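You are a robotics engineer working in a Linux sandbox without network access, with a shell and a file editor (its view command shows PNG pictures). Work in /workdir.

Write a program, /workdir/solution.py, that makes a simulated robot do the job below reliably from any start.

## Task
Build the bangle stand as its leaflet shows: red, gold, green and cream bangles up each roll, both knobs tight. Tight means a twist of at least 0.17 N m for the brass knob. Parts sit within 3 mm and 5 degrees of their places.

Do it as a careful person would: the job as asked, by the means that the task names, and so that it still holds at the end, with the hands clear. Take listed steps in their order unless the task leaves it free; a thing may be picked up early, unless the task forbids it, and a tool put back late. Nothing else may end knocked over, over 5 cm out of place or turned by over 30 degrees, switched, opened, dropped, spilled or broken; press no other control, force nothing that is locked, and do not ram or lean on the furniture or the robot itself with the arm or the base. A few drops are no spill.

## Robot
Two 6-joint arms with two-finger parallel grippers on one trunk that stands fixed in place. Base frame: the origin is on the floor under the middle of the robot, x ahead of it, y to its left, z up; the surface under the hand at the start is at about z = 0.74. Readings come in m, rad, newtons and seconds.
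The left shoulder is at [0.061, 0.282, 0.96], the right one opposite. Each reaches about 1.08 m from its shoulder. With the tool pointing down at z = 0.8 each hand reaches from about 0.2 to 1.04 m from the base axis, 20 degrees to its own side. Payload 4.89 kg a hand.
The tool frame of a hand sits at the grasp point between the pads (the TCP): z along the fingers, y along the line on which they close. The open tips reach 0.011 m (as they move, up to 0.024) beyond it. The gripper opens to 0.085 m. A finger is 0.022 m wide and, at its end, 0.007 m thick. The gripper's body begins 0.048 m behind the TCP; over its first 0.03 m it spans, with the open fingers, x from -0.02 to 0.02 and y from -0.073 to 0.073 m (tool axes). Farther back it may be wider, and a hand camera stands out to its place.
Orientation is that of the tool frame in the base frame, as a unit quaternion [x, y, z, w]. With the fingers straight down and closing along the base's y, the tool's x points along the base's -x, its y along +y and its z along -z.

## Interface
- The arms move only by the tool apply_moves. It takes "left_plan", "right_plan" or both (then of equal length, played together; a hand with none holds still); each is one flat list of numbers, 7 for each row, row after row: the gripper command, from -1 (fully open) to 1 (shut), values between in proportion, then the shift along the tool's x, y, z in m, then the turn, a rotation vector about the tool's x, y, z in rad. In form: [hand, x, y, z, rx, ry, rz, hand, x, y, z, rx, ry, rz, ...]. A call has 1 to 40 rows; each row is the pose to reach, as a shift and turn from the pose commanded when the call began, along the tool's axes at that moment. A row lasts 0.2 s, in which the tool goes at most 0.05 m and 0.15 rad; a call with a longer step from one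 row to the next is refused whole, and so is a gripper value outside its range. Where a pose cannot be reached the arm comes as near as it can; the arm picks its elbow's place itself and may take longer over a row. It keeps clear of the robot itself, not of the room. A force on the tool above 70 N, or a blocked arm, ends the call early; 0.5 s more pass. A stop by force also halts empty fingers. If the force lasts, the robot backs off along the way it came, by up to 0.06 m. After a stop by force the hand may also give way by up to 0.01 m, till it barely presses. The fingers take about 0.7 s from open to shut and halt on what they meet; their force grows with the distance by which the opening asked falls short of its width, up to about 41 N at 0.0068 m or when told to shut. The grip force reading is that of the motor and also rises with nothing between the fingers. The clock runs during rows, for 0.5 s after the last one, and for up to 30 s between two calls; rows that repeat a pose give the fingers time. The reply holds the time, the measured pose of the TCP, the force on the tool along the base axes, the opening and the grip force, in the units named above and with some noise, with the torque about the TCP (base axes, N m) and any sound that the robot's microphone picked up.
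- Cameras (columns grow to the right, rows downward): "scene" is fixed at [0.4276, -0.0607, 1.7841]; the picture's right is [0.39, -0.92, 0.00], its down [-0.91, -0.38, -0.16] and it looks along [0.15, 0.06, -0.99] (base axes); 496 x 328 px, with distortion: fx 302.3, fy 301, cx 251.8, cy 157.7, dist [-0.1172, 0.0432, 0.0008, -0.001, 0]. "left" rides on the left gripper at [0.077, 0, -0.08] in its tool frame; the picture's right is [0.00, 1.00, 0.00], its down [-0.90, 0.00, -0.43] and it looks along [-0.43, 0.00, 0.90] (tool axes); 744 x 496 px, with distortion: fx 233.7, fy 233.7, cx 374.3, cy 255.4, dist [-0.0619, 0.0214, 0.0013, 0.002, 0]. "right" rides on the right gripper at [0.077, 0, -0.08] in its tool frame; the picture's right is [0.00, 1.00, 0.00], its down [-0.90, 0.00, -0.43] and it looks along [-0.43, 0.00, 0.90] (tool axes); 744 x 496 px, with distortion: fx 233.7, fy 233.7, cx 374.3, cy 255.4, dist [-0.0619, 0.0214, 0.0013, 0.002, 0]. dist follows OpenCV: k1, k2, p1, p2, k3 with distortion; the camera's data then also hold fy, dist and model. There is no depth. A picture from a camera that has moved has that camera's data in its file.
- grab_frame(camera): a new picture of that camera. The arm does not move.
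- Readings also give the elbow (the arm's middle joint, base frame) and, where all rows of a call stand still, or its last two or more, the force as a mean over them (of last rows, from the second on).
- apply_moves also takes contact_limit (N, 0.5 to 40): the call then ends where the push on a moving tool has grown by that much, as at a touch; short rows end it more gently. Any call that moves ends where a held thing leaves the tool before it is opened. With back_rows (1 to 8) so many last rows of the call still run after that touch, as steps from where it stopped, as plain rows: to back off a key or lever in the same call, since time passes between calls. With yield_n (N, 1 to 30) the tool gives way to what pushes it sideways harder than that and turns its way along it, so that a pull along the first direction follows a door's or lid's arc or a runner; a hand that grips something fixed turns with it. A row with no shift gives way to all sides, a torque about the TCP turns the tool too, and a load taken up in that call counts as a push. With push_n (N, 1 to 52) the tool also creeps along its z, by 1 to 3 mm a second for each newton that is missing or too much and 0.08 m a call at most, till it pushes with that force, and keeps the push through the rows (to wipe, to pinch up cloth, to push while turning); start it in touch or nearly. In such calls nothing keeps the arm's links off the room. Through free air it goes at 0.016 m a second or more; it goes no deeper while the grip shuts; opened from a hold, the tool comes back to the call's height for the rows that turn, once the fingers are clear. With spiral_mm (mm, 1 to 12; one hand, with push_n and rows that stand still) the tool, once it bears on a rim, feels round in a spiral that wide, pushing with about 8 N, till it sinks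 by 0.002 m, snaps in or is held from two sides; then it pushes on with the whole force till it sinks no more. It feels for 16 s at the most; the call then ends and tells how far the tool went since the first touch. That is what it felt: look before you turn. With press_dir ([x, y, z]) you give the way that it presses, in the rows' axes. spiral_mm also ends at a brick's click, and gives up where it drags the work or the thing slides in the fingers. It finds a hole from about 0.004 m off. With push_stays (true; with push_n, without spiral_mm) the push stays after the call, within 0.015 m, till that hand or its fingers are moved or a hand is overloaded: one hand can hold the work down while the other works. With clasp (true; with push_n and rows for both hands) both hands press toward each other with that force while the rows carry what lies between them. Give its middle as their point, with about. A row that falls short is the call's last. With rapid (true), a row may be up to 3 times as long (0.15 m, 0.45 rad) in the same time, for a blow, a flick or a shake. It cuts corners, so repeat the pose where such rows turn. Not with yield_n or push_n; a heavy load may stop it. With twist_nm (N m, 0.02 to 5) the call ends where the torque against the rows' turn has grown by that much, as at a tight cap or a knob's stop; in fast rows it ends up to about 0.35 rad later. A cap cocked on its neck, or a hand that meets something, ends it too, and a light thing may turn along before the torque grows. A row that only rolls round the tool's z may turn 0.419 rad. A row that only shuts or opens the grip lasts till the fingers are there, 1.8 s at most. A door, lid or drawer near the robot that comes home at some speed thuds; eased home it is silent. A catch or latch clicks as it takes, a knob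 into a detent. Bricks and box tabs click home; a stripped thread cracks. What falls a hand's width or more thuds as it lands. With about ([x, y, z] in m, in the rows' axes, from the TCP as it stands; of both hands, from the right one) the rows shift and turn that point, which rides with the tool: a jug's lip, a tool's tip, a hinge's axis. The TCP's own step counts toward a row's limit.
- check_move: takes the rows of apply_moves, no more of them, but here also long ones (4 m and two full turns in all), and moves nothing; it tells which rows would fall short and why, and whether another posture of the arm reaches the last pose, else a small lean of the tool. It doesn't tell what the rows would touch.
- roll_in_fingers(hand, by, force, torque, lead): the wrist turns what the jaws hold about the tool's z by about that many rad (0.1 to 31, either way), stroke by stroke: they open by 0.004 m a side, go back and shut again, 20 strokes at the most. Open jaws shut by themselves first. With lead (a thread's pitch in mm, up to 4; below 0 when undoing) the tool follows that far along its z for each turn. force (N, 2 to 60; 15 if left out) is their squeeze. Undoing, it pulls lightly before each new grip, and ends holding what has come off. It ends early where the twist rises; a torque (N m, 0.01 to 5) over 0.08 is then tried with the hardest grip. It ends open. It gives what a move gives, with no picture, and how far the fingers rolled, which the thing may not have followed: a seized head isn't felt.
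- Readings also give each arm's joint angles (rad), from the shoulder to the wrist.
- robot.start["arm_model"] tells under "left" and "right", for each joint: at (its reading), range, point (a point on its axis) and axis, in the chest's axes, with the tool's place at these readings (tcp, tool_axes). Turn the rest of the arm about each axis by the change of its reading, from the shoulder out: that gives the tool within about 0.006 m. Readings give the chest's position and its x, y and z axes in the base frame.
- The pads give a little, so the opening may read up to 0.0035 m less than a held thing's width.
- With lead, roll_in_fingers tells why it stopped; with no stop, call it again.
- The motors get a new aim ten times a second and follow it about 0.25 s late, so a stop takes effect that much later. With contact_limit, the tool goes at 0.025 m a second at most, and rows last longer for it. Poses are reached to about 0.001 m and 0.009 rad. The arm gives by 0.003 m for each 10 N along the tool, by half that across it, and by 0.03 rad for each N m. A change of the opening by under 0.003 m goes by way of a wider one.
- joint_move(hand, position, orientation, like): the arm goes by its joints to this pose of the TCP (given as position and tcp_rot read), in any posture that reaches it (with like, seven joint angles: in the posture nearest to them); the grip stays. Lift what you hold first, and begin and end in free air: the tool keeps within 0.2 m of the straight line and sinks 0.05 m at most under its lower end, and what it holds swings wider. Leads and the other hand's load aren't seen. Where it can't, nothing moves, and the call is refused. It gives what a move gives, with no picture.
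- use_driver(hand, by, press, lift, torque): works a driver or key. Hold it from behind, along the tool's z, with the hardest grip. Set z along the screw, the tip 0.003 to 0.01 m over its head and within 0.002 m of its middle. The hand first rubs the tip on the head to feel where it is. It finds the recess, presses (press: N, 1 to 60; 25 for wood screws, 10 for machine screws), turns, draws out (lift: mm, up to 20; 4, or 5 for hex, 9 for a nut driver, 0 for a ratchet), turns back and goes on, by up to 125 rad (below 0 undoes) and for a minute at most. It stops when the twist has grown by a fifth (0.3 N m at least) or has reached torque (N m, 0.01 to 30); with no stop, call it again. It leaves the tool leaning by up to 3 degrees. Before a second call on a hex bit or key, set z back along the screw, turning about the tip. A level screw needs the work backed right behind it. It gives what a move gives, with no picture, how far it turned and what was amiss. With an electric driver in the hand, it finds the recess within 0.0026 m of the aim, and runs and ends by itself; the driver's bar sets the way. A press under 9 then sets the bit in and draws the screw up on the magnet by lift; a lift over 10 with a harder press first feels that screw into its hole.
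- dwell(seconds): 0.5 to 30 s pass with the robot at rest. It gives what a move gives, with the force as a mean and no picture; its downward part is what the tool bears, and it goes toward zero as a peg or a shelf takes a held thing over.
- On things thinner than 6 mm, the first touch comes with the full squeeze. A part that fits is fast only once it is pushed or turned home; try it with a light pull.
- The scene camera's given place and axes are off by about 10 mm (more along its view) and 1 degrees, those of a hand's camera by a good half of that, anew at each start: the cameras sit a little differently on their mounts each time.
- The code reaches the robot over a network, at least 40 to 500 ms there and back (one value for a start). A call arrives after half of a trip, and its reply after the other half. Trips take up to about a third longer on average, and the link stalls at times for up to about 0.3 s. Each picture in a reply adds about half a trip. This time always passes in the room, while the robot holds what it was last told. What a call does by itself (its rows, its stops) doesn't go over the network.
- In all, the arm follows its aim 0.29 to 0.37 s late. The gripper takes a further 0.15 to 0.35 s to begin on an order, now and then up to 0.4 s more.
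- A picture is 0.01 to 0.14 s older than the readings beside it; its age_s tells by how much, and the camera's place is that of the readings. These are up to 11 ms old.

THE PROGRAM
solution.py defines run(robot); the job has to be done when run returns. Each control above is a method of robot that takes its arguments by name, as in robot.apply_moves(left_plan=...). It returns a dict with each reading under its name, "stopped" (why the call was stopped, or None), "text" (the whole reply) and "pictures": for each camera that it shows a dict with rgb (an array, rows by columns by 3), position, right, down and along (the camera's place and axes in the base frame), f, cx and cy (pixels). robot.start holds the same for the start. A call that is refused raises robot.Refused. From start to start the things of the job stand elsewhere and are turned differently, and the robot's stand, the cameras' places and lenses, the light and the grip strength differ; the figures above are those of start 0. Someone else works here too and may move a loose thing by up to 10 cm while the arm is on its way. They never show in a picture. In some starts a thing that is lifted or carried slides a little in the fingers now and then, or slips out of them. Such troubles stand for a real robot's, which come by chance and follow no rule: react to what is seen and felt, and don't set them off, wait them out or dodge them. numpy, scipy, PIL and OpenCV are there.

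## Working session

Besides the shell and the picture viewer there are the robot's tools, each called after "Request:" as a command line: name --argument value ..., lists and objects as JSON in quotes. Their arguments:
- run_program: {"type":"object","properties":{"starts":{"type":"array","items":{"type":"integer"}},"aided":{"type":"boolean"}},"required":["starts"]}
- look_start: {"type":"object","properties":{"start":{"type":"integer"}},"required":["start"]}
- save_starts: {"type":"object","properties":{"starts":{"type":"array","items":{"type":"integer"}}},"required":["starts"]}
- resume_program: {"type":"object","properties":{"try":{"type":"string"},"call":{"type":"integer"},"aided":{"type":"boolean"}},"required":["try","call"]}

Start 0 reads:
clock: 0.0
left_position: [0.5526, 0.2892, 1.0848]
left_tcp_rot: [0.0, 1.0, 0.0, 0.0]
left_ft_force: [-0.4, -0.6, 0.2]
left_ft_torque: [-0.03, 0.01, 0.02]
left_finger_gap: 0.0852
left_gripper_force: 0.0
left_joint angles: [-0.005, 0.01, 0.0, 1.71, 1.721, 1.571, -0.005]
left_elbow: [0.0621, 0.4111, 1.385]
right_position: [0.5628, -0.2179, 1.0185]
right_tcp_rot: [0.0, 1.0, 0.0, 0.0]
right_ft_force: [-0.9, 0.3, -0.4]
right_ft_torque: [0.02, -0.02, -0.05]
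right_finger_gap: 0.0853
right_gripper_force: 0.2
right_joint angles: [0.133, 0.124, 0.0, 1.763, 1.885, 1.571, 0.133]
right_elbow: [0.111, -0.4047, 1.3831]
chest position: [-0.0003, 0.0003, 0.9603]
chest axes: [[1.0, 0.0, 0.0], [0.0, 1.0, 0.0], [0.0, 0.0, 1.0]]
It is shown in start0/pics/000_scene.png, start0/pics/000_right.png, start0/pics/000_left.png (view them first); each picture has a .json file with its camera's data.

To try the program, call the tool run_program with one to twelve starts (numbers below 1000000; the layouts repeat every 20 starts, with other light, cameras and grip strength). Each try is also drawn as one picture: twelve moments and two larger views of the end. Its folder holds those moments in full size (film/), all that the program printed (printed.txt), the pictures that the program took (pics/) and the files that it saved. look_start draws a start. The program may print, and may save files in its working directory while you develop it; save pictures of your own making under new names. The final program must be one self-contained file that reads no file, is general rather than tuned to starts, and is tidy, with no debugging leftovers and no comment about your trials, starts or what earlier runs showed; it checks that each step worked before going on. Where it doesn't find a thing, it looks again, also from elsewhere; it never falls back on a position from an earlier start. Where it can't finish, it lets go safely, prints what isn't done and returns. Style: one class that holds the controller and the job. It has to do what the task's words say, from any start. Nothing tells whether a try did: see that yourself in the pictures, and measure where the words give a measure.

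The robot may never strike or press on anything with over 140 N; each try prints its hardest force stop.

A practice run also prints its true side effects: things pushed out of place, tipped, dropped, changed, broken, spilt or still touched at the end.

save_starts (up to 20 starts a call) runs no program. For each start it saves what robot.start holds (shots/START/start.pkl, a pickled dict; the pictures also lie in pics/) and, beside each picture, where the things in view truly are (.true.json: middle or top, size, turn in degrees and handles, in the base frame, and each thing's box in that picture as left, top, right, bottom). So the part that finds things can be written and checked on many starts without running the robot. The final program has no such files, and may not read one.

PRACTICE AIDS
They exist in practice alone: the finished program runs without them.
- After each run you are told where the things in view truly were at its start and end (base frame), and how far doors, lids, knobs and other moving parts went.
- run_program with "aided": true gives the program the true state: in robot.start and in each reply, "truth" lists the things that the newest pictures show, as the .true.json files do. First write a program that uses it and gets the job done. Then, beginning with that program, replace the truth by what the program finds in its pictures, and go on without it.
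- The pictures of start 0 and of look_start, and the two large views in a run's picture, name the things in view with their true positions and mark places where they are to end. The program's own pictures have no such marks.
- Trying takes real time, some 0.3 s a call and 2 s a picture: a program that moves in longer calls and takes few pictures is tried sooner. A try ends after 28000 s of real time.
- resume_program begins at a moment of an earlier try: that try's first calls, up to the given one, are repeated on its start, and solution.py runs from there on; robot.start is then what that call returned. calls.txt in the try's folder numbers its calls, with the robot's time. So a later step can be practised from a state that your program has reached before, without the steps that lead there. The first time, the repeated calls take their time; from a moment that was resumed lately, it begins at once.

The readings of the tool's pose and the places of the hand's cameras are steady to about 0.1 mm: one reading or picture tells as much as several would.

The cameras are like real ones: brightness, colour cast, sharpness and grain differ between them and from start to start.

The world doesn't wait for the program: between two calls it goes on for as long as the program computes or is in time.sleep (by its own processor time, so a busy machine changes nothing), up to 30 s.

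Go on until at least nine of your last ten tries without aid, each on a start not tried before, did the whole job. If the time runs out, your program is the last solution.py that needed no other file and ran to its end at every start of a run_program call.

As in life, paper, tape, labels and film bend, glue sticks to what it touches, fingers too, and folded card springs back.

```bash
cd /workdir; ls -laR . | head -50; cat start0/pics/*.json; nproc; free -g; python3 -c "import cv2, scipy, numpy; print(cv2.__version__, scipy.__version__, numpy.__version__)"; python3 --version
```

```text
.:
total 16
drwxr-xr-x  4 agent agent 4096 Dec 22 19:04 .
drwxr-xr-x 22 root  root  4096 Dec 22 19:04 ..
drwxr-xr-x  2 agent agent 4096 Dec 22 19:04 pics
drwxr-xr-x  3 agent agent 4096 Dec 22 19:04 start0

./pics:
total 8
drwxr-xr-x 2 agent agent 4096 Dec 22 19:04 .
drwxr-xr-x 4 agent agent 4096 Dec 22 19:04 ..

./start0:
total 12
drwxr-xr-x 3 agent agent 4096 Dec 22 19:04 .
drwxr-xr-x 4 agent agent 4096 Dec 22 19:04 ..
drwxr-xr-x 2 agent agent 4096 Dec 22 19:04 pics

./start0/pics:
total 1212
drwxr-xr-x 2 agent agent   4096 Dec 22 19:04 .
drwxr-xr-x 3 agent agent   4096 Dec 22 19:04 ..
-rw-r--r-- 1 agent agent    271 Jan  1  1970 000_left.json
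-rw-r--r-- 1 agent agent 475492 Jan  1  1970 000_left.png
-rw-r--r-- 1 agent agent    273 Jan  1  1970 000_right.json
-rw-r--r-- 1 agent agent 466806 Jan  1  1970 000_right.png
-rw-r--r-- 1 agent agent    276 Jan  1  1970 000_scene.json
-rw-r--r-- 1 agent agent 272390 Jan  1  1970 000_scene.png
{"position": [0.4752, 0.2896, 1.1637], "right": [0.001, 1.0, -0.0017], "down": [0.9026, -0.0002, 0.4305], "along": [0.4305, -0.002, -0.9026], "f": 233.7, "cx": 374.3, "cy": 255.4, "fy": 233.7, "dist": [-0.0619, 0.0214, 0.0013, 0.002, 0], "model": "radial", "age_s": 0.05}{"position": [0.4876, -0.2175, 1.0994], "right": [0.0011, 1.0, -0.0019], "down": [0.9024, -0.0002, 0.431], "along": [0.431, -0.0022, -0.9024], "f": 233.7, "cx": 374.3, "cy": 255.4, "fy": 233.7, "dist": [-0.0619, 0.0214, 0.0013, 0.002, 0], "model": "radial", "age_s": 0.044}{"position": [0.4276, -0.0607, 1.7841], "right": [0.3856, -0.9227, 0.0], "down": [-0.911, -0.3807, -0.1587], "along": [0.1464, 0.0612, -0.9873], "f": 302.3, "cx": 251.8, "cy": 157.7, "fy": 301.0, "dist": [-0.1172, 0.0432, 0.0008, -0.001, 0], "model": "radial", "age_s": 0.021}2
               total        used        free      shared  buff/cache   available
Mem:               3           0           3           0           0           3
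Swap:              0           0           0
4.12.0 1.16.1 2.3.5
Python 3.13.15
```

View /workdir/start0/pics/000_scene.png

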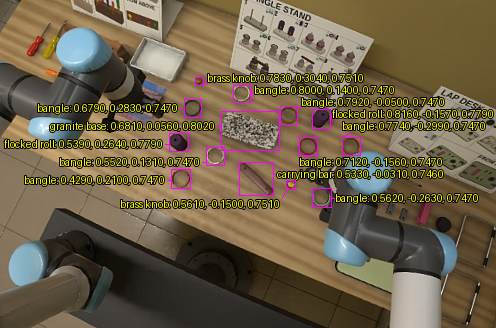

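View /workdir/start0/pics/000_right.png

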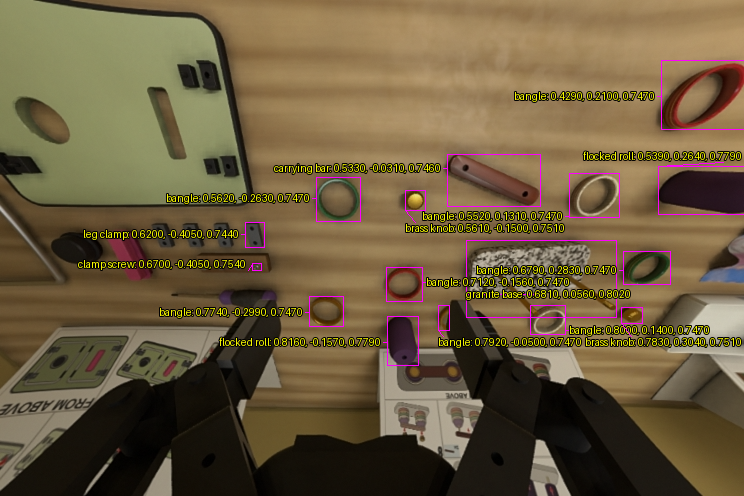

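View /workdir/start0/pics/000_left.png

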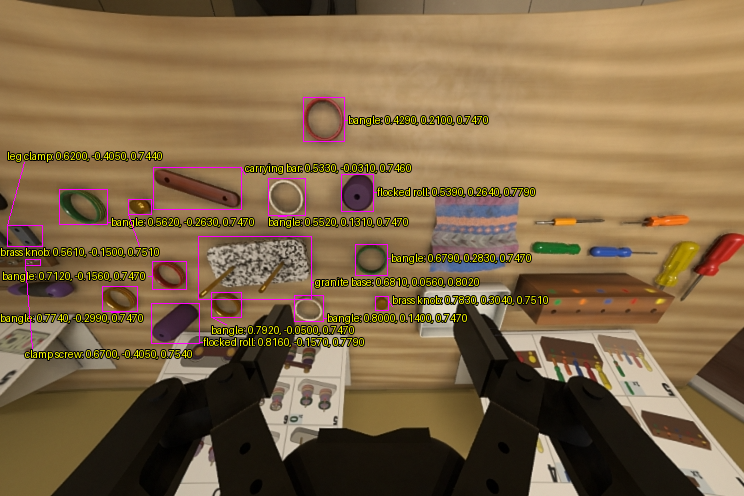

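Request:
save_starts --starts '[0,1,2,3,4,5,6,7,8,9,10,11,12,13,14,15,16,17,18,19]'

```text
shots/0: start.pkl, pics/000_scene.true.json, pics/000_right.true.json, pics/000_left.true.json
shots/1: start.pkl, pics/000_scene.true.json, pics/000_right.true.json, pics/000_left.true.json
shots/2: start.pkl, pics/000_scene.true.json, pics/000_right.true.json, pics/000_left.true.json
shots/3: start.pkl, pics/000_scene.true.json, pics/000_right.true.json, pics/000_left.true.json
shots/4: start.pkl, pics/000_scene.true.json, pics/000_right.true.json, pics/000_left.true.json
shots/5: start.pkl, pics/000_scene.true.json, pics/000_right.true.json, pics/000_left.true.json
shots/6: start.pkl, pics/000_scene.true.json, pics/000_right.true.json, pics/000_left.true.json
shots/7: start.pkl, pics/000_scene.true.json, pics/000_right.true.json, pics/000_left.true.json
shots/8: start.pkl, pics/000_scene.true.json, pics/000_right.true.json, pics/000_left.true.json
shots/9: start.pkl, pics/000_scene.true.json, pics/000_right.true.json, pics/000_left.true.json
shots/10: start.pkl, pics/000_scene.true.json, pics/000_right.true.json, pics/000_left.true.json
shots/11: start.pkl, pics/000_scene.true.json, pics/000_right.true.json, pics/000_left.true.json
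shots/12: start.pkl, pics/000_scene.true.json, pics/000_right.true.json, pics/000_left.true.json
shots/13: start.pkl, pics/000_scene.true.json, pics/000_right.true.json, pics/000_left.true.json
shots/14: start.pkl, pics/000_scene.true.json, pics/000_right.true.json, pics/000_left.true.json
shots/15: start.pkl, pics/000_scene.true.json, pics/000_right.true.json, pics/000_left.true.json
shots/16: start.pkl, pics/000_scene.true.json, pics/000_right.true.json, pics/000_left.true.json
shots/17: start.pkl, pics/000_scene.true.json, pics/000_right.true.json, pics/000_left.true.json
shots/18: start.pkl, pics/000_scene.true.json, pics/000_right.true.json, pics/000_left.true.json
shots/19: start.pkl, pics/000_scene.true.json, pics/000_right.true.json, pics/000_left.true.json
```

Request:
look_start --start 1

```text
clock: 0.0
left_position: [0.6259, 0.2295, 0.9871]
left_tcp_rot: [0.0, 1.0, 0.0, 0.0]
left_ft_force: [0.5, 0.7, -0.4]
left_ft_torque: [0.01, 0.02, 0.02]
left_finger_gap: 0.0851
left_gripper_force: 0.1
left_joint angles: [0.098, 0.276, 0.0, 1.66, 1.936, 1.571, 0.098]
left_elbow: [0.1727, 0.3981, 1.3679]
right_position: [0.5661, -0.2717, 1.0829]
right_tcp_rot: [0.0, 1.0, 0.0, 0.0]
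right_ft_force: [-0.6, -0.4, -0.1]
right_ft_torque: [0.01, 0.01, 0.02]
right_finger_gap: 0.0852
right_gripper_force: 0.1
right_joint angles: [0.028, 0.052, 0.0, 1.67, 1.723, 1.571, 0.028]
right_elbow: [0.0792, -0.4125, 1.3871]
chest position: [0.0001, 0.0, 0.9601]
chest axes: [[1.0, 0.0, 0.0], [0.0, 1.0, 0.0], [0.0, 0.0, 1.0]]
pictures: runs/002_start1/pics/000_scene.png, runs/002_start1/pics/000_right.png, runs/002_start1/pics/000_left.png
```

```bash
cd /workdir; cat shots/0/pics/000_scene.true.json; echo; python3 -c "
import pickle
s=pickle.load(open('shots/0/start.pkl','rb'))
for k,v in s.items():
    if k=='pictures':
        for c,p in v.items(): print(c,{a:(b if a!='rgb' else b.shape) for a,b in p.items()})
    else: print(k,repr(v))
"; ls shots/0/pics runs/*
```

```text
{"time_s": 0.0, "things": [{"name": "granite base", "centre": [0.681, 0.056, 0.802], "size": [0.2, 0.092, 0.124], "yaw": -85.0, "tilt": 0, "foot_top_z": [0.74, 0.864], "box": [221, 111, 279, 150]}, {"name": "bangle", "centre": [0.429, 0.21, 0.747], "size": [0.063, 0.061, 0.014], "yaw": -108.0, "tilt": 0, "foot_top_z": [0.74, 0.754], "box": [171, 169, 190, 188]}, {"name": "bangle", "centre": [0.712, -0.156, 0.747], "size": [0.063, 0.061, 0.014], "yaw": 144.0, "tilt": 0, "foot_top_z": [0.74, 0.754], "box": [299, 137, 317, 155]}, {"name": "bangle", "centre": [0.774, -0.299, 0.747], "size": [0.063, 0.061, 0.014], "yaw": 118.0, "tilt": 0, "foot_top_z": [0.74, 0.754], "box": [342, 137, 360, 155]}, {"name": "bangle", "centre": [0.792, -0.05, 0.747], "size": [0.063, 0.061, 0.014], "yaw": 94.0, "tilt": 0, "foot_top_z": [0.74, 0.754], "box": [280, 106, 297, 124]}, {"name": "bangle", "centre": [0.679, 0.283, 0.747], "size": [0.063, 0.061, 0.014], "yaw": 172.0, "tilt": 0, "foot_top_z": [0.74, 0.754], "box":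 [184, 99, 201, 117]}, {"name": "bangle", "centre": [0.562, -0.263, 0.747], "size": [0.063, 0.061, 0.014], "yaw": 33.0, "tilt": 0, "foot_top_z": [0.74, 0.754], "box": [312, 188, 331, 207]}, {"name": "bangle", "centre": [0.552, 0.131, 0.747], "size": [0.063, 0.061, 0.014], "yaw": -78.0, "tilt": 0, "foot_top_z": [0.74, 0.754], "box": [206, 147, 224, 165]}, {"name": "bangle", "centre": [0.8, 0.14, 0.747], "size": [0.063, 0.061, 0.014], "yaw": -110.0, "tilt": 0, "foot_top_z": [0.74, 0.754], "box": [233, 85, 250, 102]}, {"name": "flocked roll", "centre": [0.539, 0.264, 0.779], "size": [0.05, 0.049, 0.078], "yaw": 170.0, "tilt": 0, "foot_top_z": [0.74, 0.818], "box": [169, 133, 188, 151]}, {"name": "flocked roll", "centre": [0.816, -0.157, 0.779], "size": [0.05, 0.049, 0.078], "yaw": 10.0, "tilt": 0, "foot_top_z": [0.74, 0.818], "box": [312, 109, 330, 128]}, {"name": "carrying bar", "centre": [0.533, -0.031, 0.746], "size": [0.148, 0.028, 0.012], "yaw": -110.0, "tilt": 0, "foot_top_z": [0.74, 0.752], "box": [239, 162, 273, 195]}, {"name": "brass knob", "centre": [0.783, 0.304, 0.751], "size": [0.027, 0.027, 0.022], "yaw": 158.0, "tilt": 0, "foot_top_z": [0.74, 0.762], "box": [195, 77, 203, 85]}, {"name": "brass knob", "centre": [0.561, -0.15, 0.751], "size": [0.027, 0.027, 0.022], "yaw": 160.0, "tilt": 0, "foot_top_z": [0.74, 0.762], "box": [286, 180, 295, 189]}, {"name": "leg clamp", "centre": [0.62, -0.405, 0.744], "size": [0.04, 0.02, 0.009], "yaw": 0.0, "tilt": 0, "foot_top_z": [0.74, 0.749]}, {"name": "clamp screw", "centre": [0.67, -0.405, 0.754], "size": [0.011, 0.011, 0.021], "yaw": 90.0, "tilt": 0, "foot_top_z": [0.744, 0.765]}]}
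stopped None
text 'clock: 0.0\nleft_position: [0.5526, 0.2892, 1.0848]\nleft_tcp_rot: [0.0, 1.0, 0.0, 0.0]\nleft_ft_force: [-0.4, -0.6, 0.2]\nleft_ft_torque: [-0.03, 0.01, 0.02]\nleft_finger_gap: 0.0852\nleft_gripper_force: 0.0\nleft_joint angles: [-0.005, 0.01, 0.0, 1.71, 1.721, 1.571, -0.005]\nleft_elbow: [0.0621, 0.4111, 1.385]\nright_position: [0.5628, -0.2179, 1.0185]\nright_tcp_rot: [0.0, 1.0, 0.0, 0.0]\nright_ft_force: [-0.9, 0.3, -0.4]\nright_ft_torque: [0.02, -0.02, -0.05]\nright_finger_gap: 0.0853\nright_gripper_force: 0.2\nright_joint angles: [0.133, 0.124, 0.0, 1.763, 1.885, 1.571, 0.133]\nright_elbow: [0.111, -0.4047, 1.3831]\nchest position: [-0.0003, 0.0003, 0.9603]\nchest axes: [[1.0, 0.0, 0.0], [0.0, 1.0, 0.0], [0.0, 0.0, 1.0]]'
clock 0.0
left_position [0.5526, 0.2892, 1.0848]
left_tcp_rot [0.0, 1.0, 0.0, 0.0]
left_ft_force [-0.4, -0.6, 0.2]
left_ft_torque [-0.03, 0.01, 0.02]
left_finger_gap 0.0852
left_gripper_force 0.0
left_joint angles [-0.005, 0.01, 0.0, 1.71, 1.721, 1.571, -0.005]
left_elbow [0.0621, 0.4111, 1.385]
right_position [0.5628, -0.2179, 1.0185]
right_tcp_rot [0.0, 1.0, 0.0, 0.0]
right_ft_force [-0.9, 0.3, -0.4]
right_ft_torque [0.02, -0.02, -0.05]
right_finger_gap 0.0853
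right_gripper_force 0.2
right_joint angles [0.133, 0.124, 0.0, 1.763, 1.885, 1.571, 0.133]
right_elbow [0.111, -0.4047, 1.3831]
chest position [-0.0003, 0.0003, 0.9603]
chest axes [[1.0, 0.0, 0.0], [0.0, 1.0, 0.0], [0.0, 0.0, 1.0]]
scene {'position': array([ 0.4276, -0.0607,  1.7841]), 'right': array([ 0.3856, -0.9227,  0.    ]), 'down': array([-0.911 , -0.3807, -0.1587]), 'along': array([ 0.1464,  0.0612, -0.9873]), 'f': 302.3, 'cx': 251.8, 'cy': 157.7, 'fy': 301.0, 'dist': array([-0.1172,  0.0432,  0.0008, -0.001 ,  0.    ]), 'model': 'radial', 'age_s': 0.021, 'rgb': (328, 496, 3)}
right {'position': array([ 0.4876, -0.2175,  1.0994]), 'right': array([ 0.0011,  1.    , -0.0019]), 'down': array([ 9.024e-01, -2.000e-04,  4.310e-01]), 'along': array([ 0.431 , -0.0022, -0.9024]), 'f': 233.7, 'cx': 374.3, 'cy': 255.4, 'fy': 233.7, 'dist': array([-0.0619,  0.0214,  0.0013,  0.002 ,  0.    ]), 'model': 'radial', 'age_s': 0.044, 'rgb': (496, 744, 3)}
left {'position': array([0.4752, 0.2896, 1.1637]), 'right': array([ 0.001 ,  1.    , -0.0017]), 'down': array([ 9.026e-01, -2.000e-04,  4.305e-01]), 'along': array([ 0.4305, -0.002 , -0.9026]), 'f': 233.7, 'cx': 374.3, 'cy': 255.4, 'fy': 233.7, 'dist': array([-0.0619,  0.0214,  0.0013,  0.002 ,  0.    ]), 'model': 'radial', 'age_s': 0.05, 'rgb': (496, 744, 3)}
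arm_model {'left': {'at': [-0.00611, 0.00995, 0.0, 1.71007, 1.72002, 1.5708, -0.00611], 'range': [[-2.96706, 2.96706], [-1.65806, 1.95477], [0.0, 0.0], [0.03491, 2.86234], [-1.15192, 4.76475], [-2.96706, 2.96706], [-3.05433, 3.05433]], 'point': [[0.06, 0.42, 0.0], [0.0608, 0.282, 0.0], [0.0608, 0.282, 0.0], [0.0643, 0.413, 0.425], [0.4519, 0.4154, 0.3667], [0.4527, 0.2884, 0.3667], [0.5527, 0.289, 0.2667]], 'axis': [[0.0, 0.0, -1.0], [-0.0061, 1.0, 0.0], [0.0, 0.0, 0.0], [-0.0061, 1.0, 0.0], [0.0061, -1.0, 0.0], [1.0, 0.0061, 0.0], [0.0, 0.0, 1.0]], 'slides': [False, False, False, False, False, False, False], 'tcp': [0.5527, 0.289, 0.1247], 'tool_axes': [[-1.0, 0.0, 0.0], [0.0, 1.0, 0.0], [0.0, 0.0, -1.0]]}, 'right': {'at': [0.1323, 0.12339, 0.0, 1.76208, 1.88548, 1.5708, 0.1323], 'range': [[-2.96706, 2.96706], [-1.65806, 1.95477], [0.0, 0.0], [0.03491, 2.86234], [-1.15192, 4.76475], [-2.96706, 2.96706], [-3.05433, 3.05433]], 'point': [[0.06, -0.42, 0.0], [0.0418, -0.2832, 0.0], [0.0418, -0.2832, 0.0], [0.1109, -0.4062, 0.4218], [0.4804, -0.357, 0.3004], [0.4637, -0.2311, 0.3004], [0.5628, -0.2179, 0.2004]], 'axis': [[0.0, 0.0, 1.0], [-0.1319, 0.9913, 0.0], [0.0, 0.0, 0.0], [-0.1319, 0.9913, 0.0], [0.1319, -0.9913, 0.0], [-0.9913, -0.1319, 0.0], [0.0, 0.0, -1.0]], 'slides': [False, False, False, False, False, False, False], 'tcp': [0.5628, -0.2179, 0.0584], 'tool_axes': [[-1.0, 0.0, 0.0], [0.0, 1.0, 0.0], [0.0, 0.0, -1.0]]}}
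runs/002_start1:
pics

shots/0/pics:
000_left.json
000_left.png
000_left.true.json
000_right.json
000_right.png
000_right.true.json
000_scene.json
000_scene.png
000_scene.true.json
```

View /workdir/runs/002_start1/pics/000_scene.png

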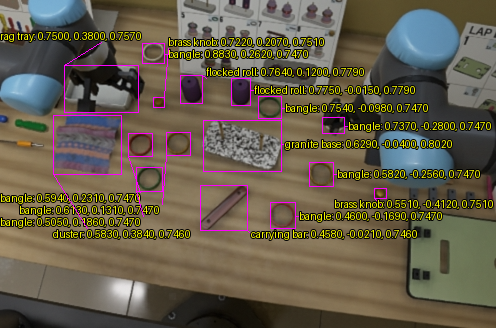

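View /workdir/runs/002_start1/pics/000_left.png

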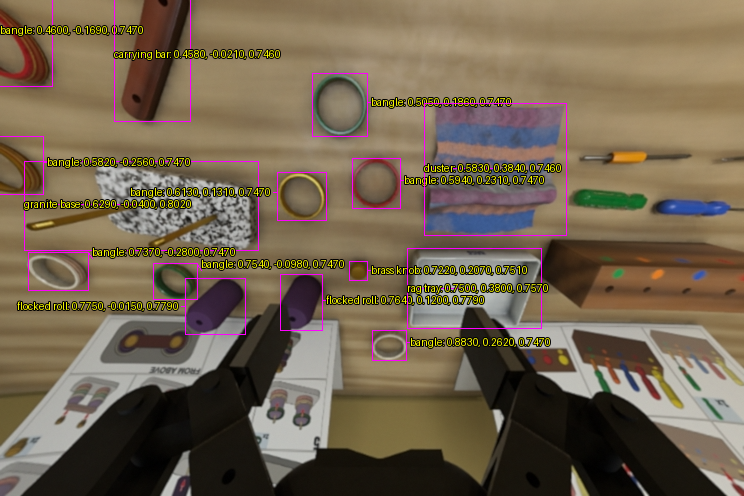

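```bash
cd /workdir; mkdir -p tmp; cat > tmp/survey.py <<'E'
import json,pickle,numpy as np,cv2
ims=[]
for s in range(20):
    st=pickle.load(open(f'shots/{s}/start.pkl','rb'))
    th={}
    for c in ['scene','left','right']:
        for t in json.load(open(f'shots/{s}/pics/000_{c}.true.json'))['things']:
            th[(t['name'],tuple(t['centre']))]=t
    print('start',s,st['left_position'],st['right_position'],'chest',st['chest position'], st['chest axes'][0])
    p=st['pictures']
    print('   ',{c:(p[c]['rgb'].shape,p[c]['f'],p[c]['position'].tolist()) for c in p})
    for n in ['granite base','flocked roll','carrying bar','brass knob','bangle']:
        l=[t for k,t in th.items() if k[0]==n]
        print('   ',n,len(l),l[0]['size'],l[0]['foot_top_z'],[(t['centre'][0],t['centre'][1])+((t['yaw'],) if n in('granite base','carrying bar') else ()) for t in l], [t['tilt'] for t in l if t['tilt']])
    print('   other',set(k[0] for k in th)-set(['granite base','flocked roll','carrying bar','brass knob','bangle']))
    ims.append(cv2.resize(p['scene']['rgb'],(496,328)))
for k in range(2):
    g=np.vstack([np.hstack(ims[k*9+i*3:k*9+i*3+3]) for i in range(3)])
    cv2.imwrite(f'tmp/scenes{k}.png',g[...,::-1])
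E
python3 tmp/survey.py
```

```text
start 0 [0.5526, 0.2892, 1.0848] [0.5628, -0.2179, 1.0185] chest [-0.0003, 0.0003, 0.9603] [1.0, 0.0, 0.0]
    {'scene': ((328, 496, 3), 302.3, [0.4276, -0.0607, 1.7841]), 'right': ((496, 744, 3), 233.7, [0.4876, -0.2175, 1.0994]), 'left': ((496, 744, 3), 233.7, [0.4752, 0.2896, 1.1637])}
    granite base 1 [0.2, 0.092, 0.124] [0.74, 0.864] [(0.681, 0.056, -85.0)] []
    flocked roll 2 [0.05, 0.049, 0.078] [0.74, 0.818] [(0.539, 0.264), (0.816, -0.157)] []
    carrying bar 1 [0.148, 0.028, 0.012] [0.74, 0.752] [(0.533, -0.031, -110.0)] []
    brass knob 2 [0.027, 0.027, 0.022] [0.74, 0.762] [(0.783, 0.304), (0.561, -0.15)] []
    bangle 8 [0.063, 0.061, 0.014] [0.74, 0.754] [(0.429, 0.21), (0.712, -0.156), (0.774, -0.299), (0.792, -0.05), (0.679, 0.283), (0.562, -0.263), (0.552, 0.131), (0.8, 0.14)] []
   other {'clamp screw', 'leg clamp'}
start 1 [0.6259, 0.2295, 0.9871] [0.5661, -0.2717, 1.0829] chest [0.0001, 0.0, 0.9601] [1.0, 0.0, 0.0]
    {'scene': ((328, 496, 3), 391.6, [0.2779, -0.1197, 1.7417]), 'right': ((496, 744, 3), 233.7, [0.4904, -0.2703, 1.1642]), 'left': ((496, 744, 3), 233.7, [0.5481, 0.2297, 1.066])}
    granite base 1 [0.2, 0.092, 0.124] [0.74, 0.864] [(0.629, -0.04, -99.0)] []
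    flocked roll 2 [0.05, 0.049, 0.078] [0.74, 0.818] [(0.764, 0.12), (0.775, -0.015)] []
    carrying bar 1 [0.148, 0.028, 0.012] [0.74, 0.752] [(0.458, -0.021, -38.0)] []
    brass knob 2 [0.027, 0.027, 0.022] [0.74, 0.762] [(0.722, 0.207), (0.551, -0.412)] []
    bangle 8 [0.063, 0.061, 0.014] [0.74, 0.754] [(0.594, 0.231), (0.46, -0.169), (0.582, -0.256), (0.613, 0.131), (0.505, 0.186), (0.754, -0.098), (0.737, -0.28), (0.883, 0.262)] []
   other {'rag tray', 'duster'}
start 2 [0.5546, 0.0796, 1.0247] [0.4969, -0.341, 1.0922] chest [0.0002, -0.0001, 0.96] [1.0, 0.0, 0.0]
    {'scene': ((328, 496, 3), 337.5, [0.2418, -0.1579, 1.814]), 'right': ((496, 744, 3), 233.7, [0.4187, -0.3396, 1.1736]), 'left': ((496, 744, 3), 233.7, [0.4774, 0.0791, 1.1035])}
    granite base 1 [0.2, 0.092, 0.124] [0.74, 0.864] [(0.535, -0.07, 2.0)] []
    flocked roll 2 [0.05, 0.049, 0.078] [0.74, 0.818] [(0.707, -0.115), (0.628, -0.226)] []
    carrying bar 1 [0.148, 0.028, 0.012] [0.74, 0.752] [(0.409, -0.219, 91.0)] []
    brass knob 2 [0.027, 0.027, 0.022] [0.74, 0.762] [(0.682, 0.192), (0.349, -0.265)] []
    bangle 8 [0.063, 0.061, 0.014] [0.74, 0.754] [(0.588, 0.172), (0.75, -0.465), (0.462, -0.36), (0.319, 0.007), (0.402, 0.189), (0.592, -0.403), (0.542, -0.209), (0.578, 0.079)] []
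   other {'bangle leaflet', 'duster'}
start 3 [0.54, 0.1505, 1.0917] [0.6568, -0.2829, 1.0602] chest [-0.0, -0.0, 0.9601] [1.0, 0.0, 0.0]
    {'scene': ((328, 496, 3), 379.7, [0.2657, -0.6587, 1.3868]), 'right': ((496, 744, 3), 233.7, [0.5805, -0.2814, 1.1413]), 'left': ((496, 744, 3), 233.7, [0.4624, 0.1505, 1.171])}
    granite base 1 [0.2, 0.092, 0.124] [0.74, 0.864] [(0.639, 0.024, -101.0)] []
    flocked roll 2 [0.05, 0.049, 0.078] [0.74, 0.818] [(0.762, 0.087), (0.805, -0.266)] []
    carrying bar 1 [0.148, 0.028, 0.012] [0.74, 0.752] [(0.462, -0.113, 33.0)] []
    brass knob 2 [0.027, 0.027, 0.022] [0.74, 0.762] [(0.759, 0.202), (0.791, -0.161)] []
    bangle 8 [0.063, 0.061, 0.014] [0.74, 0.754] [(0.598, 0.262), (0.59, -0.144), (0.653, -0.354), (0.771, -0.081), (0.44, 0.056), (0.678, -0.265), (0.554, -0.289), (0.416, 0.206)] []
   other {'clamp screw'}
start 4 [0.5759, 0.2334, 1.0523] [0.5811, -0.2866, 1.0529] chest [0.0, 0.0003, 0.9601] [1.0, 0.0, 0.0]
    {'scene': ((328, 496, 3), 385.6, [0.3439, 0.0628, 1.736]), 'right': ((496, 744, 3), 233.7, [0.5042, -0.2867, 1.1309]), 'left': ((496, 744, 3), 233.7, [0.4994, 0.2328, 1.1316])}
    granite base 1 [0.2, 0.092, 0.124] [0.74, 0.864] [(0.585, 0.005, -91.0)] []
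    flocked roll 2 [0.05, 0.049, 0.078] [0.74, 0.818] [(0.694, 0.027), (0.685, -0.136)] []
    carrying bar 1 [0.148, 0.028, 0.012] [0.74, 0.752] [(0.5, 0.01, -88.0)] []
    brass knob 2 [0.027, 0.027, 0.022] [0.74, 0.762] [(0.481, 0.278), (0.453, -0.323)] []
    bangle 8 [0.063, 0.061, 0.014] [0.74, 0.754] [(0.381, 0.041), (0.372, -0.089), (0.699, -0.294), (0.578, 0.174), (0.472, 0.179), (0.557, -0.173), (0.439, -0.248), (0.701, 0.132)] []
   other {'clamp screw'}
start 5 [0.549, 0.2581, 0.9878] [0.5473, -0.12, 1.0849] chest [-0.0001, 0.0, 0.9601] [1.0, 0.0004, 0.0]
    {'scene': ((328, 496, 3), 408.8, [0.1852, -0.52, 1.4223]), 'right': ((496, 744, 3), 233.7, [0.4707, -0.1217, 1.1662]), 'left': ((496, 744, 3), 233.7, [0.473, 0.2583, 1.0669])}
    granite base 1 [0.2, 0.092, 0.124] [0.74, 0.864] [(0.699, 0.055, -91.0)] []
    flocked roll 2 [0.05, 0.049, 0.078] [0.74, 0.818] [(0.607, 0.341), (0.806, 0.107)] []
    carrying bar 1 [0.148, 0.028, 0.012] [0.74, 0.752] [(0.494, 0.071, 171.0)] []
    brass knob 2 [0.027, 0.027, 0.022] [0.74, 0.762] [(0.761, 0.25), (0.786, -0.045)] []
    bangle 8 [0.063, 0.061, 0.014] [0.74, 0.754] [(0.877, 0.325), (0.787, -0.134), (0.524, -0.06), (0.527, 0.177), (0.685, 0.226), (0.742, -0.23), (0.554, -0.16), (0.7, 0.334)] []
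   other {'rag tray', 'duster'}
start 6 [0.6395, 0.2442, 1.017] [0.616, -0.2375, 1.0174] chest [-0.0002, 0.0002, 0.9599] [1.0, 0.0, 0.0]
    {'scene': ((328, 496, 3), 337.9, [0.2788, -0.0396, 1.7614]), 'right': ((496, 744, 3), 233.7, [0.5383, -0.2388, 1.0984]), 'left': ((496, 744, 3), 233.7, [0.5632, 0.244, 1.096])}
    granite base 1 [0.2, 0.092, 0.124] [0.74, 0.864] [(0.737, 0.065, -92.0)] []
    flocked roll 2 [0.05, 0.049, 0.078] [0.74, 0.818] [(0.88, 0.075), (0.745, -0.141)] []
    carrying bar 1 [0.148, 0.028, 0.012] [0.74, 0.752] [(0.577, 0.011, 1.0)] []
    brass knob 2 [0.027, 0.027, 0.022] [0.74, 0.762] [(0.836, 0.159), (0.831, 0.008)] []
    bangle 8 [0.063, 0.061, 0.014] [0.74, 0.754] [(0.574, 0.24), (0.653, -0.204), (0.876, -0.223), (0.638, 0.344), (0.668, 0.216), (0.548, -0.057), (0.593, 0.121), (0.846, 0.262)] []
   other {'clamp screw', 'leg clamp'}
start 7 [0.5429, 0.14, 1.0266] [0.527, -0.3532, 1.0577] chest [-0.0001, 0.0, 0.96] [1.0, 0.0, 0.0]
    {'scene': ((328, 496, 3), 408.8, [0.1059, -0.0003, 1.7851]), 'right': ((496, 744, 3), 233.7, [0.45, -0.3516, 1.1384]), 'left': ((496, 744, 3), 233.7, [0.4654, 0.1396, 1.1058])}
    granite base 1 [0.2, 0.092, 0.124] [0.74, 0.864] [(0.562, -0.114, -102.0)] []
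    flocked roll 2 [0.05, 0.049, 0.078] [0.74, 0.818] [(0.701, -0.074), (0.684, -0.219)] []
    carrying bar 1 [0.148, 0.028, 0.012] [0.74, 0.752] [(0.427, 0.101, -114.0)] []
    brass knob 2 [0.027, 0.027, 0.022] [0.74, 0.762] [(0.534, 0.057), (0.579, -0.407)] []
    bangle 8 [0.063, 0.061, 0.014] [0.74, 0.754] [(0.38, -0.045), (0.717, -0.455), (0.709, -0.332), (0.606, 0.099), (0.432, -0.15), (0.376, -0.254), (0.495, -0.287), (0.574, 0.181)] []
   other {'clamp screw', 'duster'}
start 8 [0.5467, 0.1239, 1.026] [0.577, -0.331, 1.042] chest [0.0001, -0.0, 0.9602] [1.0, 0.0004, 0.0]
    {'scene': ((328, 496, 3), 408.8, [-0.0679, 0.8223, 2.2696]), 'right': ((496, 744, 3), 233.7, [0.5014, -0.3297, 1.1233]), 'left': ((496, 744, 3), 233.7, [0.4687, 0.1243, 1.105])}
    granite base 1 [0.2, 0.092, 0.124] [0.74, 0.864] [(0.645, -0.037, 10.0)] []
    flocked roll 2 [0.05, 0.049, 0.078] [0.74, 0.818] [(0.648, 0.086), (0.758, -0.34)] []
    carrying bar 1 [0.148, 0.028, 0.012] [0.74, 0.752] [(0.451, -0.064, -127.0)] []
    brass knob 2 [0.027, 0.027, 0.022] [0.74, 0.762] [(0.896, 0.223), (0.52, -0.323)] []
    bangle 8 [0.063, 0.061, 0.014] [0.74, 0.754] [(0.517, 0.247), (0.631, -0.203), (0.331, -0.217), (0.757, 0.228), (0.399, 0.197), (0.609, -0.346), (0.518, -0.24), (0.633, 0.205)] []
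   other {'clamp screw', 'leg clamp'}
start 9 [0.6395, 0.4322, 1.0851] [0.5447, -0.1318, 1.0299] chest [-0.0001, -0.0001, 0.96] [1.0, 0.0, 0.0]
    {'scene': ((328, 496, 3), 390.1, [0.2969, 0.7581, 1.4229]), 'right': ((496, 744, 3), 233.7, [0.4668, -0.1326, 1.1109]), 'left': ((496, 744, 3), 233.7, [0.5632, 0.4318, 1.1643])}
    granite base 1 [0.2, 0.092, 0.124] [0.74, 0.864] [(0.613, 0.059, -90.0)] []
    flocked roll 2 [0.05, 0.049, 0.078] [0.74, 0.818] [(0.803, 0.327), (0.7, -0.263)] []
    carrying bar 1 [0.148, 0.028, 0.012] [0.74, 0.752] [(0.72, 0.029, 112.0)] []
    brass knob 2 [0.027, 0.027, 0.022] [0.74, 0.762] [(0.527, 0.164), (0.473, -0.038)] []
    bangle 8 [0.063, 0.061, 0.014] [0.74, 0.754] [(0.456, 0.32), (0.593, -0.137), (0.456, -0.294), (0.381, -0.093), (0.556, 0.239), (0.41, 0.09), (0.562, -0.258), (0.705, 0.255)] []
   other {'rag tray', 'duster'}
start 10 [0.6222, 0.3363, 1.0097] [0.5584, -0.2102, 1.0867] chest [-0.0001, 0.0001, 0.9601] [1.0, 0.0, 0.0]
    {'scene': ((328, 496, 3), 408.8, [0.4411, 0.0011, 1.7516]), 'right': ((496, 744, 3), 233.7, [0.4811, -0.2112, 1.1675]), 'left': ((496, 744, 3), 233.7, [0.5459, 0.3362, 1.0892])}
    granite base 1 [0.2, 0.092, 0.124] [0.74, 0.864] [(0.687, 0.024, -93.0)] []
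    flocked roll 2 [0.05, 0.049, 0.078] [0.74, 0.818] [(0.807, 0.179), (0.6, -0.385)] []
    carrying bar 1 [0.148, 0.028, 0.012] [0.74, 0.752] [(0.594, 0.013, -92.0)] []
    brass knob 2 [0.027, 0.027, 0.022] [0.74, 0.762] [(0.847, 0.302), (0.911, -0.283)] []
    bangle 8 [0.063, 0.061, 0.014] [0.74, 0.754] [(0.629, 0.241), (0.69, -0.141), (0.677, -0.245), (0.462, 0.092), (0.513, 0.234), (0.806, -0.1), (0.57, -0.197), (0.76, 0.273)] []
   other {'rag tray', 'duster'}
start 11 [0.5451, 0.1309, 1.0863] [0.5109, -0.3133, 0.9895] chest [0.0001, -0.0, 0.96] [1.0, 0.0004, 0.0]
    {'scene': ((328, 496, 3), 408.8, [0.0825, 0.9056, 1.5178]), 'right': ((496, 744, 3), 233.7, [0.433, -0.3147, 1.0705]), 'left': ((496, 744, 3), 233.7, [0.4686, 0.1306, 1.1656])}
    granite base 1 [0.2, 0.092, 0.124] [0.74, 0.864] [(0.728, -0.002, 96.0)] []
    flocked roll 2 [0.05, 0.049, 0.078] [0.74, 0.818] [(0.607, -0.009), (0.794, -0.222)] []
    carrying bar 1 [0.148, 0.028, 0.012] [0.74, 0.752] [(0.484, -0.089, -138.0)] []
    brass knob 2 [0.027, 0.027, 0.022] [0.74, 0.762] [(0.873, 0.22), (0.833, -0.344)] []
    bangle 8 [0.063, 0.061, 0.014] [0.74, 0.754] [(0.455, 0.233), (0.604, -0.126), (0.484, -0.262), (0.516, 0.131), (0.612, 0.085), (0.685, -0.289), (0.737, -0.401), (0.765, 0.189)] []
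   other {'clamp screw', 'leg clamp'}
start 12 [0.607, 0.3277, 1.0153] [0.5388, -0.1543, 1.0371] chest [-0.0, -0.0, 0.9601] [1.0, 0.0, 0.0]
    {'scene': ((328, 496, 3), 352.8, [0.167, 0.6232, 1.3671]), 'right': ((496, 744, 3), 233.7, [0.4614, -0.1531, 1.1173]), 'left': ((496, 744, 3), 233.7, [0.5295, 0.328, 1.0948])}
    granite base 1 [0.2, 0.092, 0.124] [0.74, 0.864] [(0.633, 0.048, -90.0)] []
    flocked roll 2 [0.05, 0.049, 0.078] [0.74, 0.818] [(0.742, -0.043), (0.753, 0.158)] []
    carrying bar 1 [0.148, 0.028, 0.012] [0.74, 0.752] [(0.422, 0.061, 162.0)] []
    brass knob 2 [0.027, 0.027, 0.022] [0.74, 0.762] [(0.685, 0.287), (0.762, -0.174)] []
    bangle 8 [0.063, 0.061, 0.014] [0.74, 0.754] [(0.382, 0.262), (0.615, -0.182), (0.444, -0.057), (0.635, 0.213), (0.436, 0.153), (0.515, -0.153), (0.475, -0.242), (0.487, 0.278)] []
   other {'rag tray', 'duster'}
start 13 [0.4941, 0.3458, 1.0698] [0.6595, -0.1093, 1.0] chest [-0.0001, -0.0001, 0.9602] [1.0, 0.0, 0.0]
    {'scene': ((328, 496, 3), 391.4, [0.2188, 0.185, 1.6998]), 'right': ((496, 744, 3), 233.7, [0.5825, -0.1077, 1.0814]), 'left': ((496, 744, 3), 233.7, [0.4166, 0.3456, 1.1487])}
    granite base 1 [0.2, 0.092, 0.124] [0.74, 0.864] [(0.578, 0.146, -88.0)] []
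    flocked roll 2 [0.05, 0.049, 0.078] [0.74, 0.818] [(0.728, 0.318), (0.528, -0.267)] []
    carrying bar 1 [0.148, 0.028, 0.012] [0.74, 0.752] [(0.422, -0.072, 103.0)] []
    brass knob 2 [0.027, 0.027, 0.022] [0.74, 0.762] [(0.605, 0.284), (0.627, -0.248)] []
    bangle 8 [0.063, 0.061, 0.014] [0.74, 0.754] [(0.62, 0.357), (0.777, -0.179), (0.51, -0.02), (0.694, 0.203), (0.375, 0.242), (0.664, -0.164), (0.619, -0.045), (0.393, 0.334)] []
   other {'bangle leaflet', 'clamp screw'}
start 14 [0.5338, 0.1712, 1.0742] [0.6093, -0.2084, 1.009] chest [0.0001, 0.0001, 0.9599] [1.0, 0.0, 0.0]
    {'scene': ((328, 496, 3), 296.0, [0.184, -0.1864, 1.7944]), 'right': ((496, 744, 3), 233.7, [0.5331, -0.2097, 1.0899]), 'left': ((496, 744, 3), 233.7, [0.4572, 0.1716, 1.1534])}
    granite base 1 [0.2, 0.092, 0.124] [0.74, 0.864] [(0.647, 0.004, -92.0)] []
    flocked roll 2 [0.05, 0.049, 0.078] [0.74, 0.818] [(0.75, 0.254), (0.681, -0.362)] []
    carrying bar 1 [0.148, 0.028, 0.012] [0.74, 0.752] [(0.487, -0.04, -86.0)] []
    brass knob 2 [0.027, 0.027, 0.022] [0.74, 0.762] [(0.743, 0.109), (0.791, -0.011)] []
    bangle 8 [0.063, 0.061, 0.014] [0.74, 0.754] [(0.911, 0.271), (0.579, -0.155), (0.687, -0.253), (0.597, 0.163), (0.38, 0.07), (0.383, -0.136), (0.467, -0.31), (0.585, 0.274)] []
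   other {'clamp screw', 'leg clamp'}
start 15 [0.5469, 0.2581, 0.9981] [0.5334, -0.1722, 1.0095] chest [-0.0, -0.0, 0.9599] [1.0, 0.0, 0.0]
    {'scene': ((328, 496, 3), 338.6, [0.488, -0.6892, 1.4261]), 'right': ((496, 744, 3), 233.7, [0.4553, -0.1719, 1.0904]), 'left': ((496, 744, 3), 233.7, [0.4702, 0.2574, 1.0773])}
    granite base 1 [0.2, 0.092, 0.124] [0.74, 0.864] [(0.793, 0.063, -19.0)] []
    flocked roll 2 [0.05, 0.049, 0.078] [0.74, 0.818] [(0.869, 0.265), (0.796, -0.108)] []
    carrying bar 1 [0.148, 0.028, 0.012] [0.74, 0.752] [(0.606, 0.087, 103.0)] []
    brass knob 2 [0.027, 0.027, 0.022] [0.74, 0.762] [(0.91, 0.356), (0.744, -0.214)] []
    bangle 8 [0.063, 0.061, 0.014] [0.74, 0.754] [(0.524, 0.265), (0.573, -0.087), (0.821, -0.27), (0.766, 0.21), (0.671, 0.22), (0.666, -0.297), (0.685, -0.092), (0.75, 0.326)] []
   other {'leg clamp', 'duster'}
start 16 [0.6137, 0.1977, 1.0889] [0.672, -0.3706, 1.087] chest [0.0001, -0.0001, 0.96] [1.0, 0.0004, 0.0]
    {'scene': ((328, 496, 3), 408.8, [-0.1782, 1.5194, 2.1532]), 'right': ((496, 744, 3), 233.7, [0.5932, -0.3704, 1.168]), 'left': ((496, 744, 3), 233.7, [0.5369, 0.1969, 1.1677])}
    granite base 1 [0.2, 0.092, 0.124] [0.74, 0.864] [(0.747, -0.027, -97.0)] []
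    flocked roll 2 [0.05, 0.049, 0.078] [0.74, 0.818] [(0.788, 0.235), (0.872, 0.043)] []
    carrying bar 1 [0.148, 0.028, 0.012] [0.74, 0.752] [(0.561, -0.188, -173.0)] []
    brass knob 2 [0.027, 0.027, 0.022] [0.74, 0.762] [(0.948, 0.281), (0.828, -0.197)] []
    bangle 8 [0.063, 0.061, 0.014] [0.74, 0.754] [(0.686, 0.261), (0.867, -0.09), (0.626, -0.339), (0.843, 0.142), (0.689, 0.16), (0.971, -0.314), (0.594, -0.053), (0.586, 0.163)] []
   other {'clamp screw', 'leg clamp'}
start 17 [0.533, 0.1737, 1.0447] [0.5812, -0.2593, 1.0809] chest [0.0, -0.0001, 0.9598] [1.0, 0.0, 0.0]
    {'scene': ((328, 496, 3), 408.8, [0.1829, -0.6481, 1.4846]), 'right': ((496, 744, 3), 233.7, [0.5034, -0.2602, 1.1618]), 'left': ((496, 744, 3), 233.7, [0.4567, 0.1735, 1.1241])}
    granite base 1 [0.2, 0.092, 0.124] [0.74, 0.864] [(0.635, -0.064, -82.0)] []
    flocked roll 2 [0.05, 0.049, 0.078] [0.74, 0.818] [(0.56, 0.118), (0.719, -0.409)] []
    carrying bar 1 [0.148, 0.028, 0.012] [0.74, 0.752] [(0.45, -0.087, 9.0)] []
    brass knob 2 [0.027, 0.027, 0.022] [0.74, 0.762] [(0.855, 0.236), (0.435, -0.186)] []
    bangle 8 [0.063, 0.061, 0.014] [0.74, 0.754] [(0.425, 0.169), (0.509, -0.347), (0.707, -0.23), (0.649, 0.118), (0.767, 0.12), (0.763, -0.016), (0.442, 0.049), (0.584, 0.221)] []
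   other {'clamp screw', 'duster'}
start 18 [0.6367, 0.234, 1.0609] [0.5909, -0.2681, 1.0157] chest [0.0, -0.0, 0.9602] [1.0, 0.0, 0.0]
    {'scene': ((328, 496, 3), 391.2, [0.0592, 0.6815, 1.3702]), 'right': ((496, 744, 3), 233.7, [0.5157, -0.2681, 1.0966]), 'left': ((496, 744, 3), 233.7, [0.5596, 0.2345, 1.14])}
    granite base 1 [0.2, 0.092, 0.124] [0.74, 0.864] [(0.649, 0.026, -97.0)] []
    flocked roll 2 [0.05, 0.049, 0.078] [0.74, 0.818] [(0.487, 0.125), (0.509, 0.005)] []
    carrying bar 1 [0.148, 0.028, 0.012] [0.74, 0.752] [(0.721, -0.192, 87.0)] []
    brass knob 2 [0.027, 0.027, 0.022] [0.74, 0.762] [(0.807, 0.122), (0.805, -0.125)] []
    bangle 8 [0.063, 0.061, 0.014] [0.74, 0.754] [(0.561, 0.215), (0.48, -0.112), (0.535, -0.234), (0.663, 0.21), (0.454, 0.224), (0.828, -0.287), (0.8, -0.023), (0.58, 0.335)] []
   other {'clamp screw', 'leg clamp'}
start 19 [0.5775, 0.2401, 1.0501] [0.556, -0.3023, 1.0657] chest [-0.0002, -0.0001, 0.9599] [1.0, 0.0, 0.0]
    {'scene': ((328, 496, 3), 341.2, [0.1942, 0.0429, 1.7876]), 'right': ((496, 744, 3), 233.7, [0.4784, -0.3007, 1.1468]), 'left': ((496, 744, 3), 233.7, [0.5, 0.2396, 1.1292])}
    granite base 1 [0.2, 0.092, 0.124] [0.74, 0.864] [(0.672, -0.022, -96.0)] []
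    flocked roll 2 [0.05, 0.049, 0.078] [0.74, 0.818] [(0.763, 0.17), (0.553, -0.311)] []
    carrying bar 1 [0.148, 0.028, 0.012] [0.74, 0.752] [(0.486, 0.027, 34.0)] []
    brass knob 2 [0.027, 0.027, 0.022] [0.74, 0.762] [(0.835, 0.296), (0.784, -0.008)] []
    bangle 8 [0.063, 0.061, 0.014] [0.74, 0.754] [(0.562, 0.283), (0.665, -0.21), (0.433, -0.1), (0.576, 0.141), (0.465, 0.16), (0.759, -0.346), (0.543, -0.173), (0.669, 0.257)] []
   other {'clamp screw', 'leg clamp'}
```

View /workdir/tmp/scenes0.png

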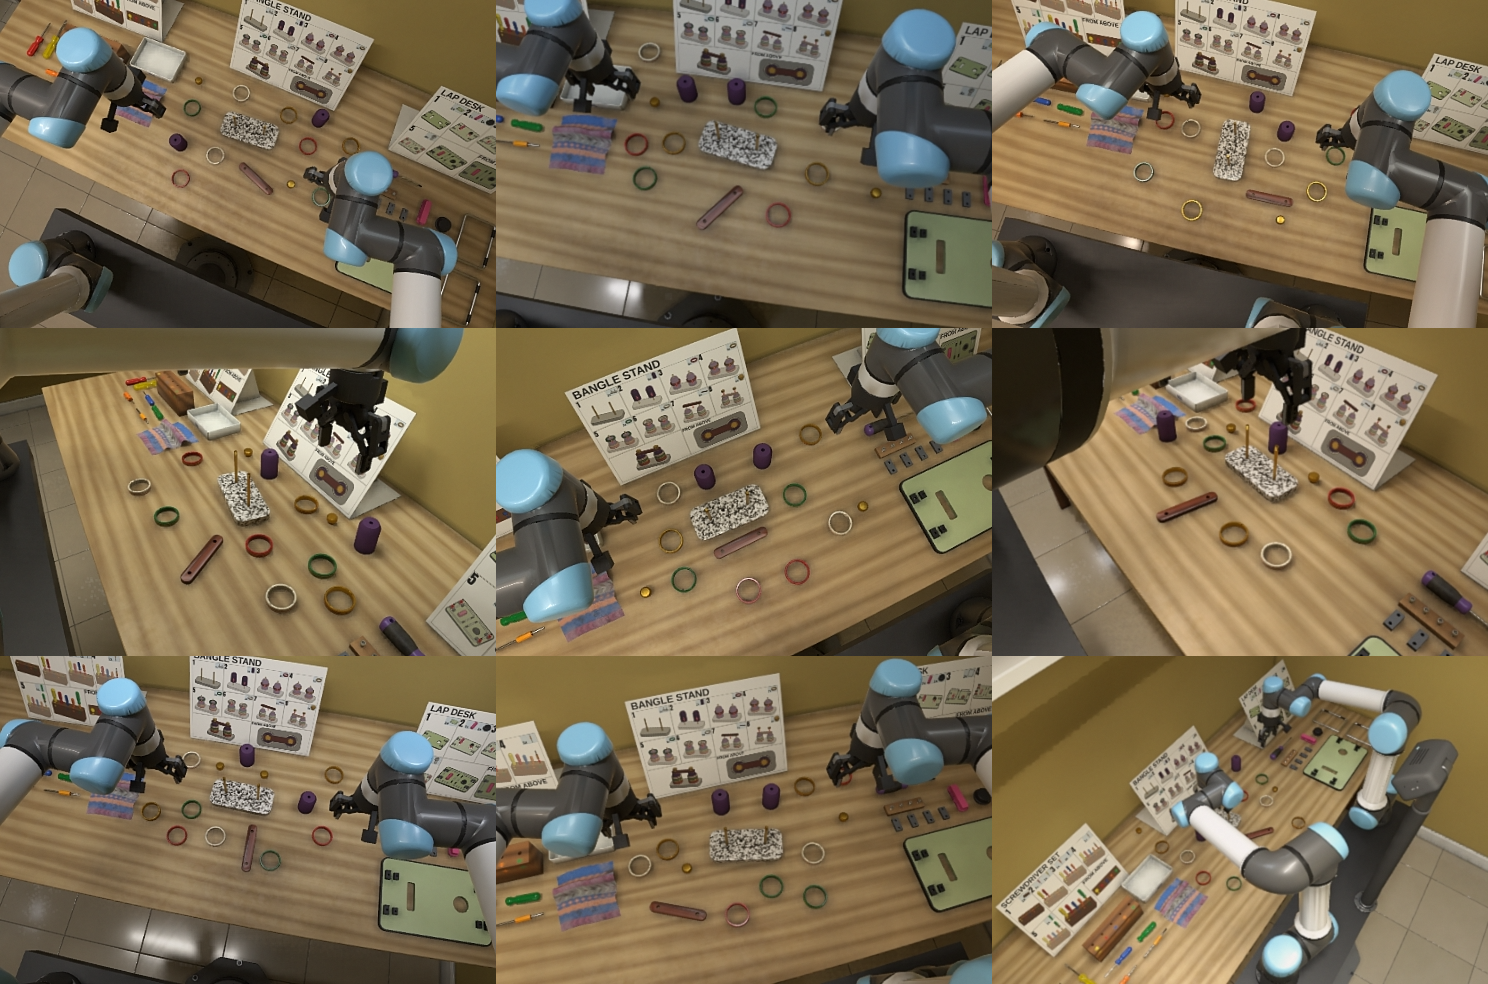

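```bash
cd /workdir; cat > solution.py <<'E'
import numpy as np, cv2, json
from scipy.spatial.transform import Rotation as Ro

def down(yaw, pitch=0.0):
    return Ro.from_euler('z', yaw, degrees=True) * Ro.from_euler('y', -pitch, degrees=True) * Ro.from_quat([0,1,0,0])

class C:
    def __init__(s, robot):
        s.r = robot; s.last = robot.start; s.grip = {'left': -1, 'right': -1}
    def pose(s, h):
        return np.array(s.last[h+'_position']), Ro.from_quat(s.last[h+'_tcp_rot'])
    def go(s, h, p, R=None, v=0.04, **kw):
        p0, R0 = s.pose(h)
        R = R0 if R is None else R
        d = R0.inv().apply(np.array(p)-p0); w = (R0.inv()*R).as_rotvec()
        n = int(max(1, np.ceil(np.linalg.norm(d)/v), np.ceil(np.linalg.norm(w)/0.14)))
        rows = []
        for i in range(1, n+1):
            rows += [s.grip[h], *(d*i/n), *(w*i/n)]
        s.last = s.r.apply_moves(**{h+'_plan': [float(x) for x in rows]}, **kw)
        print('go', h, np.round(p,4), '->', s.last[h+'_position'], s.last['stopped'], list(s.last.get('pictures',{})))
    def shot(s, h):
        r = s.r.grab_frame(camera=h)
        return r

def run(robot):
    c = C(robot)
    c.go('left', [0.55, 0.35, 1.1])
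    print(c.last['text'])
    c.go('right', [0.72, 0.02, 1.05], down(0, 30)); r = c.shot('right'); print(r['text'], r.keys())
    c.go('right', [0.80, 0.02, 1.0], down(0, 20)); c.shot('right')
    c.go('right', [0.84, 0.02, 0.92], down(0, 20)); c.shot('right')
    c.go('right', [0.80, 0.02, 1.0], down(0, 20))
    c.go('right', [0.66, 0.056, 0.93], down(0, 0)); c.shot('right')
    c.go('right', [0.60, 0.056, 0.90], down(0, 0)); c.shot('right')
    c.go('right', [0.56, -0.03, 0.80], down(0, 0)); c.shot('right')
    c.go('right', [0.58, -0.15, 0.79], down(0, 0)); c.shot('right')
    c.go('right', [0.58, -0.263, 0.79], down(0, 0)); c.shot('right')
E
```

```text
(no output)
```

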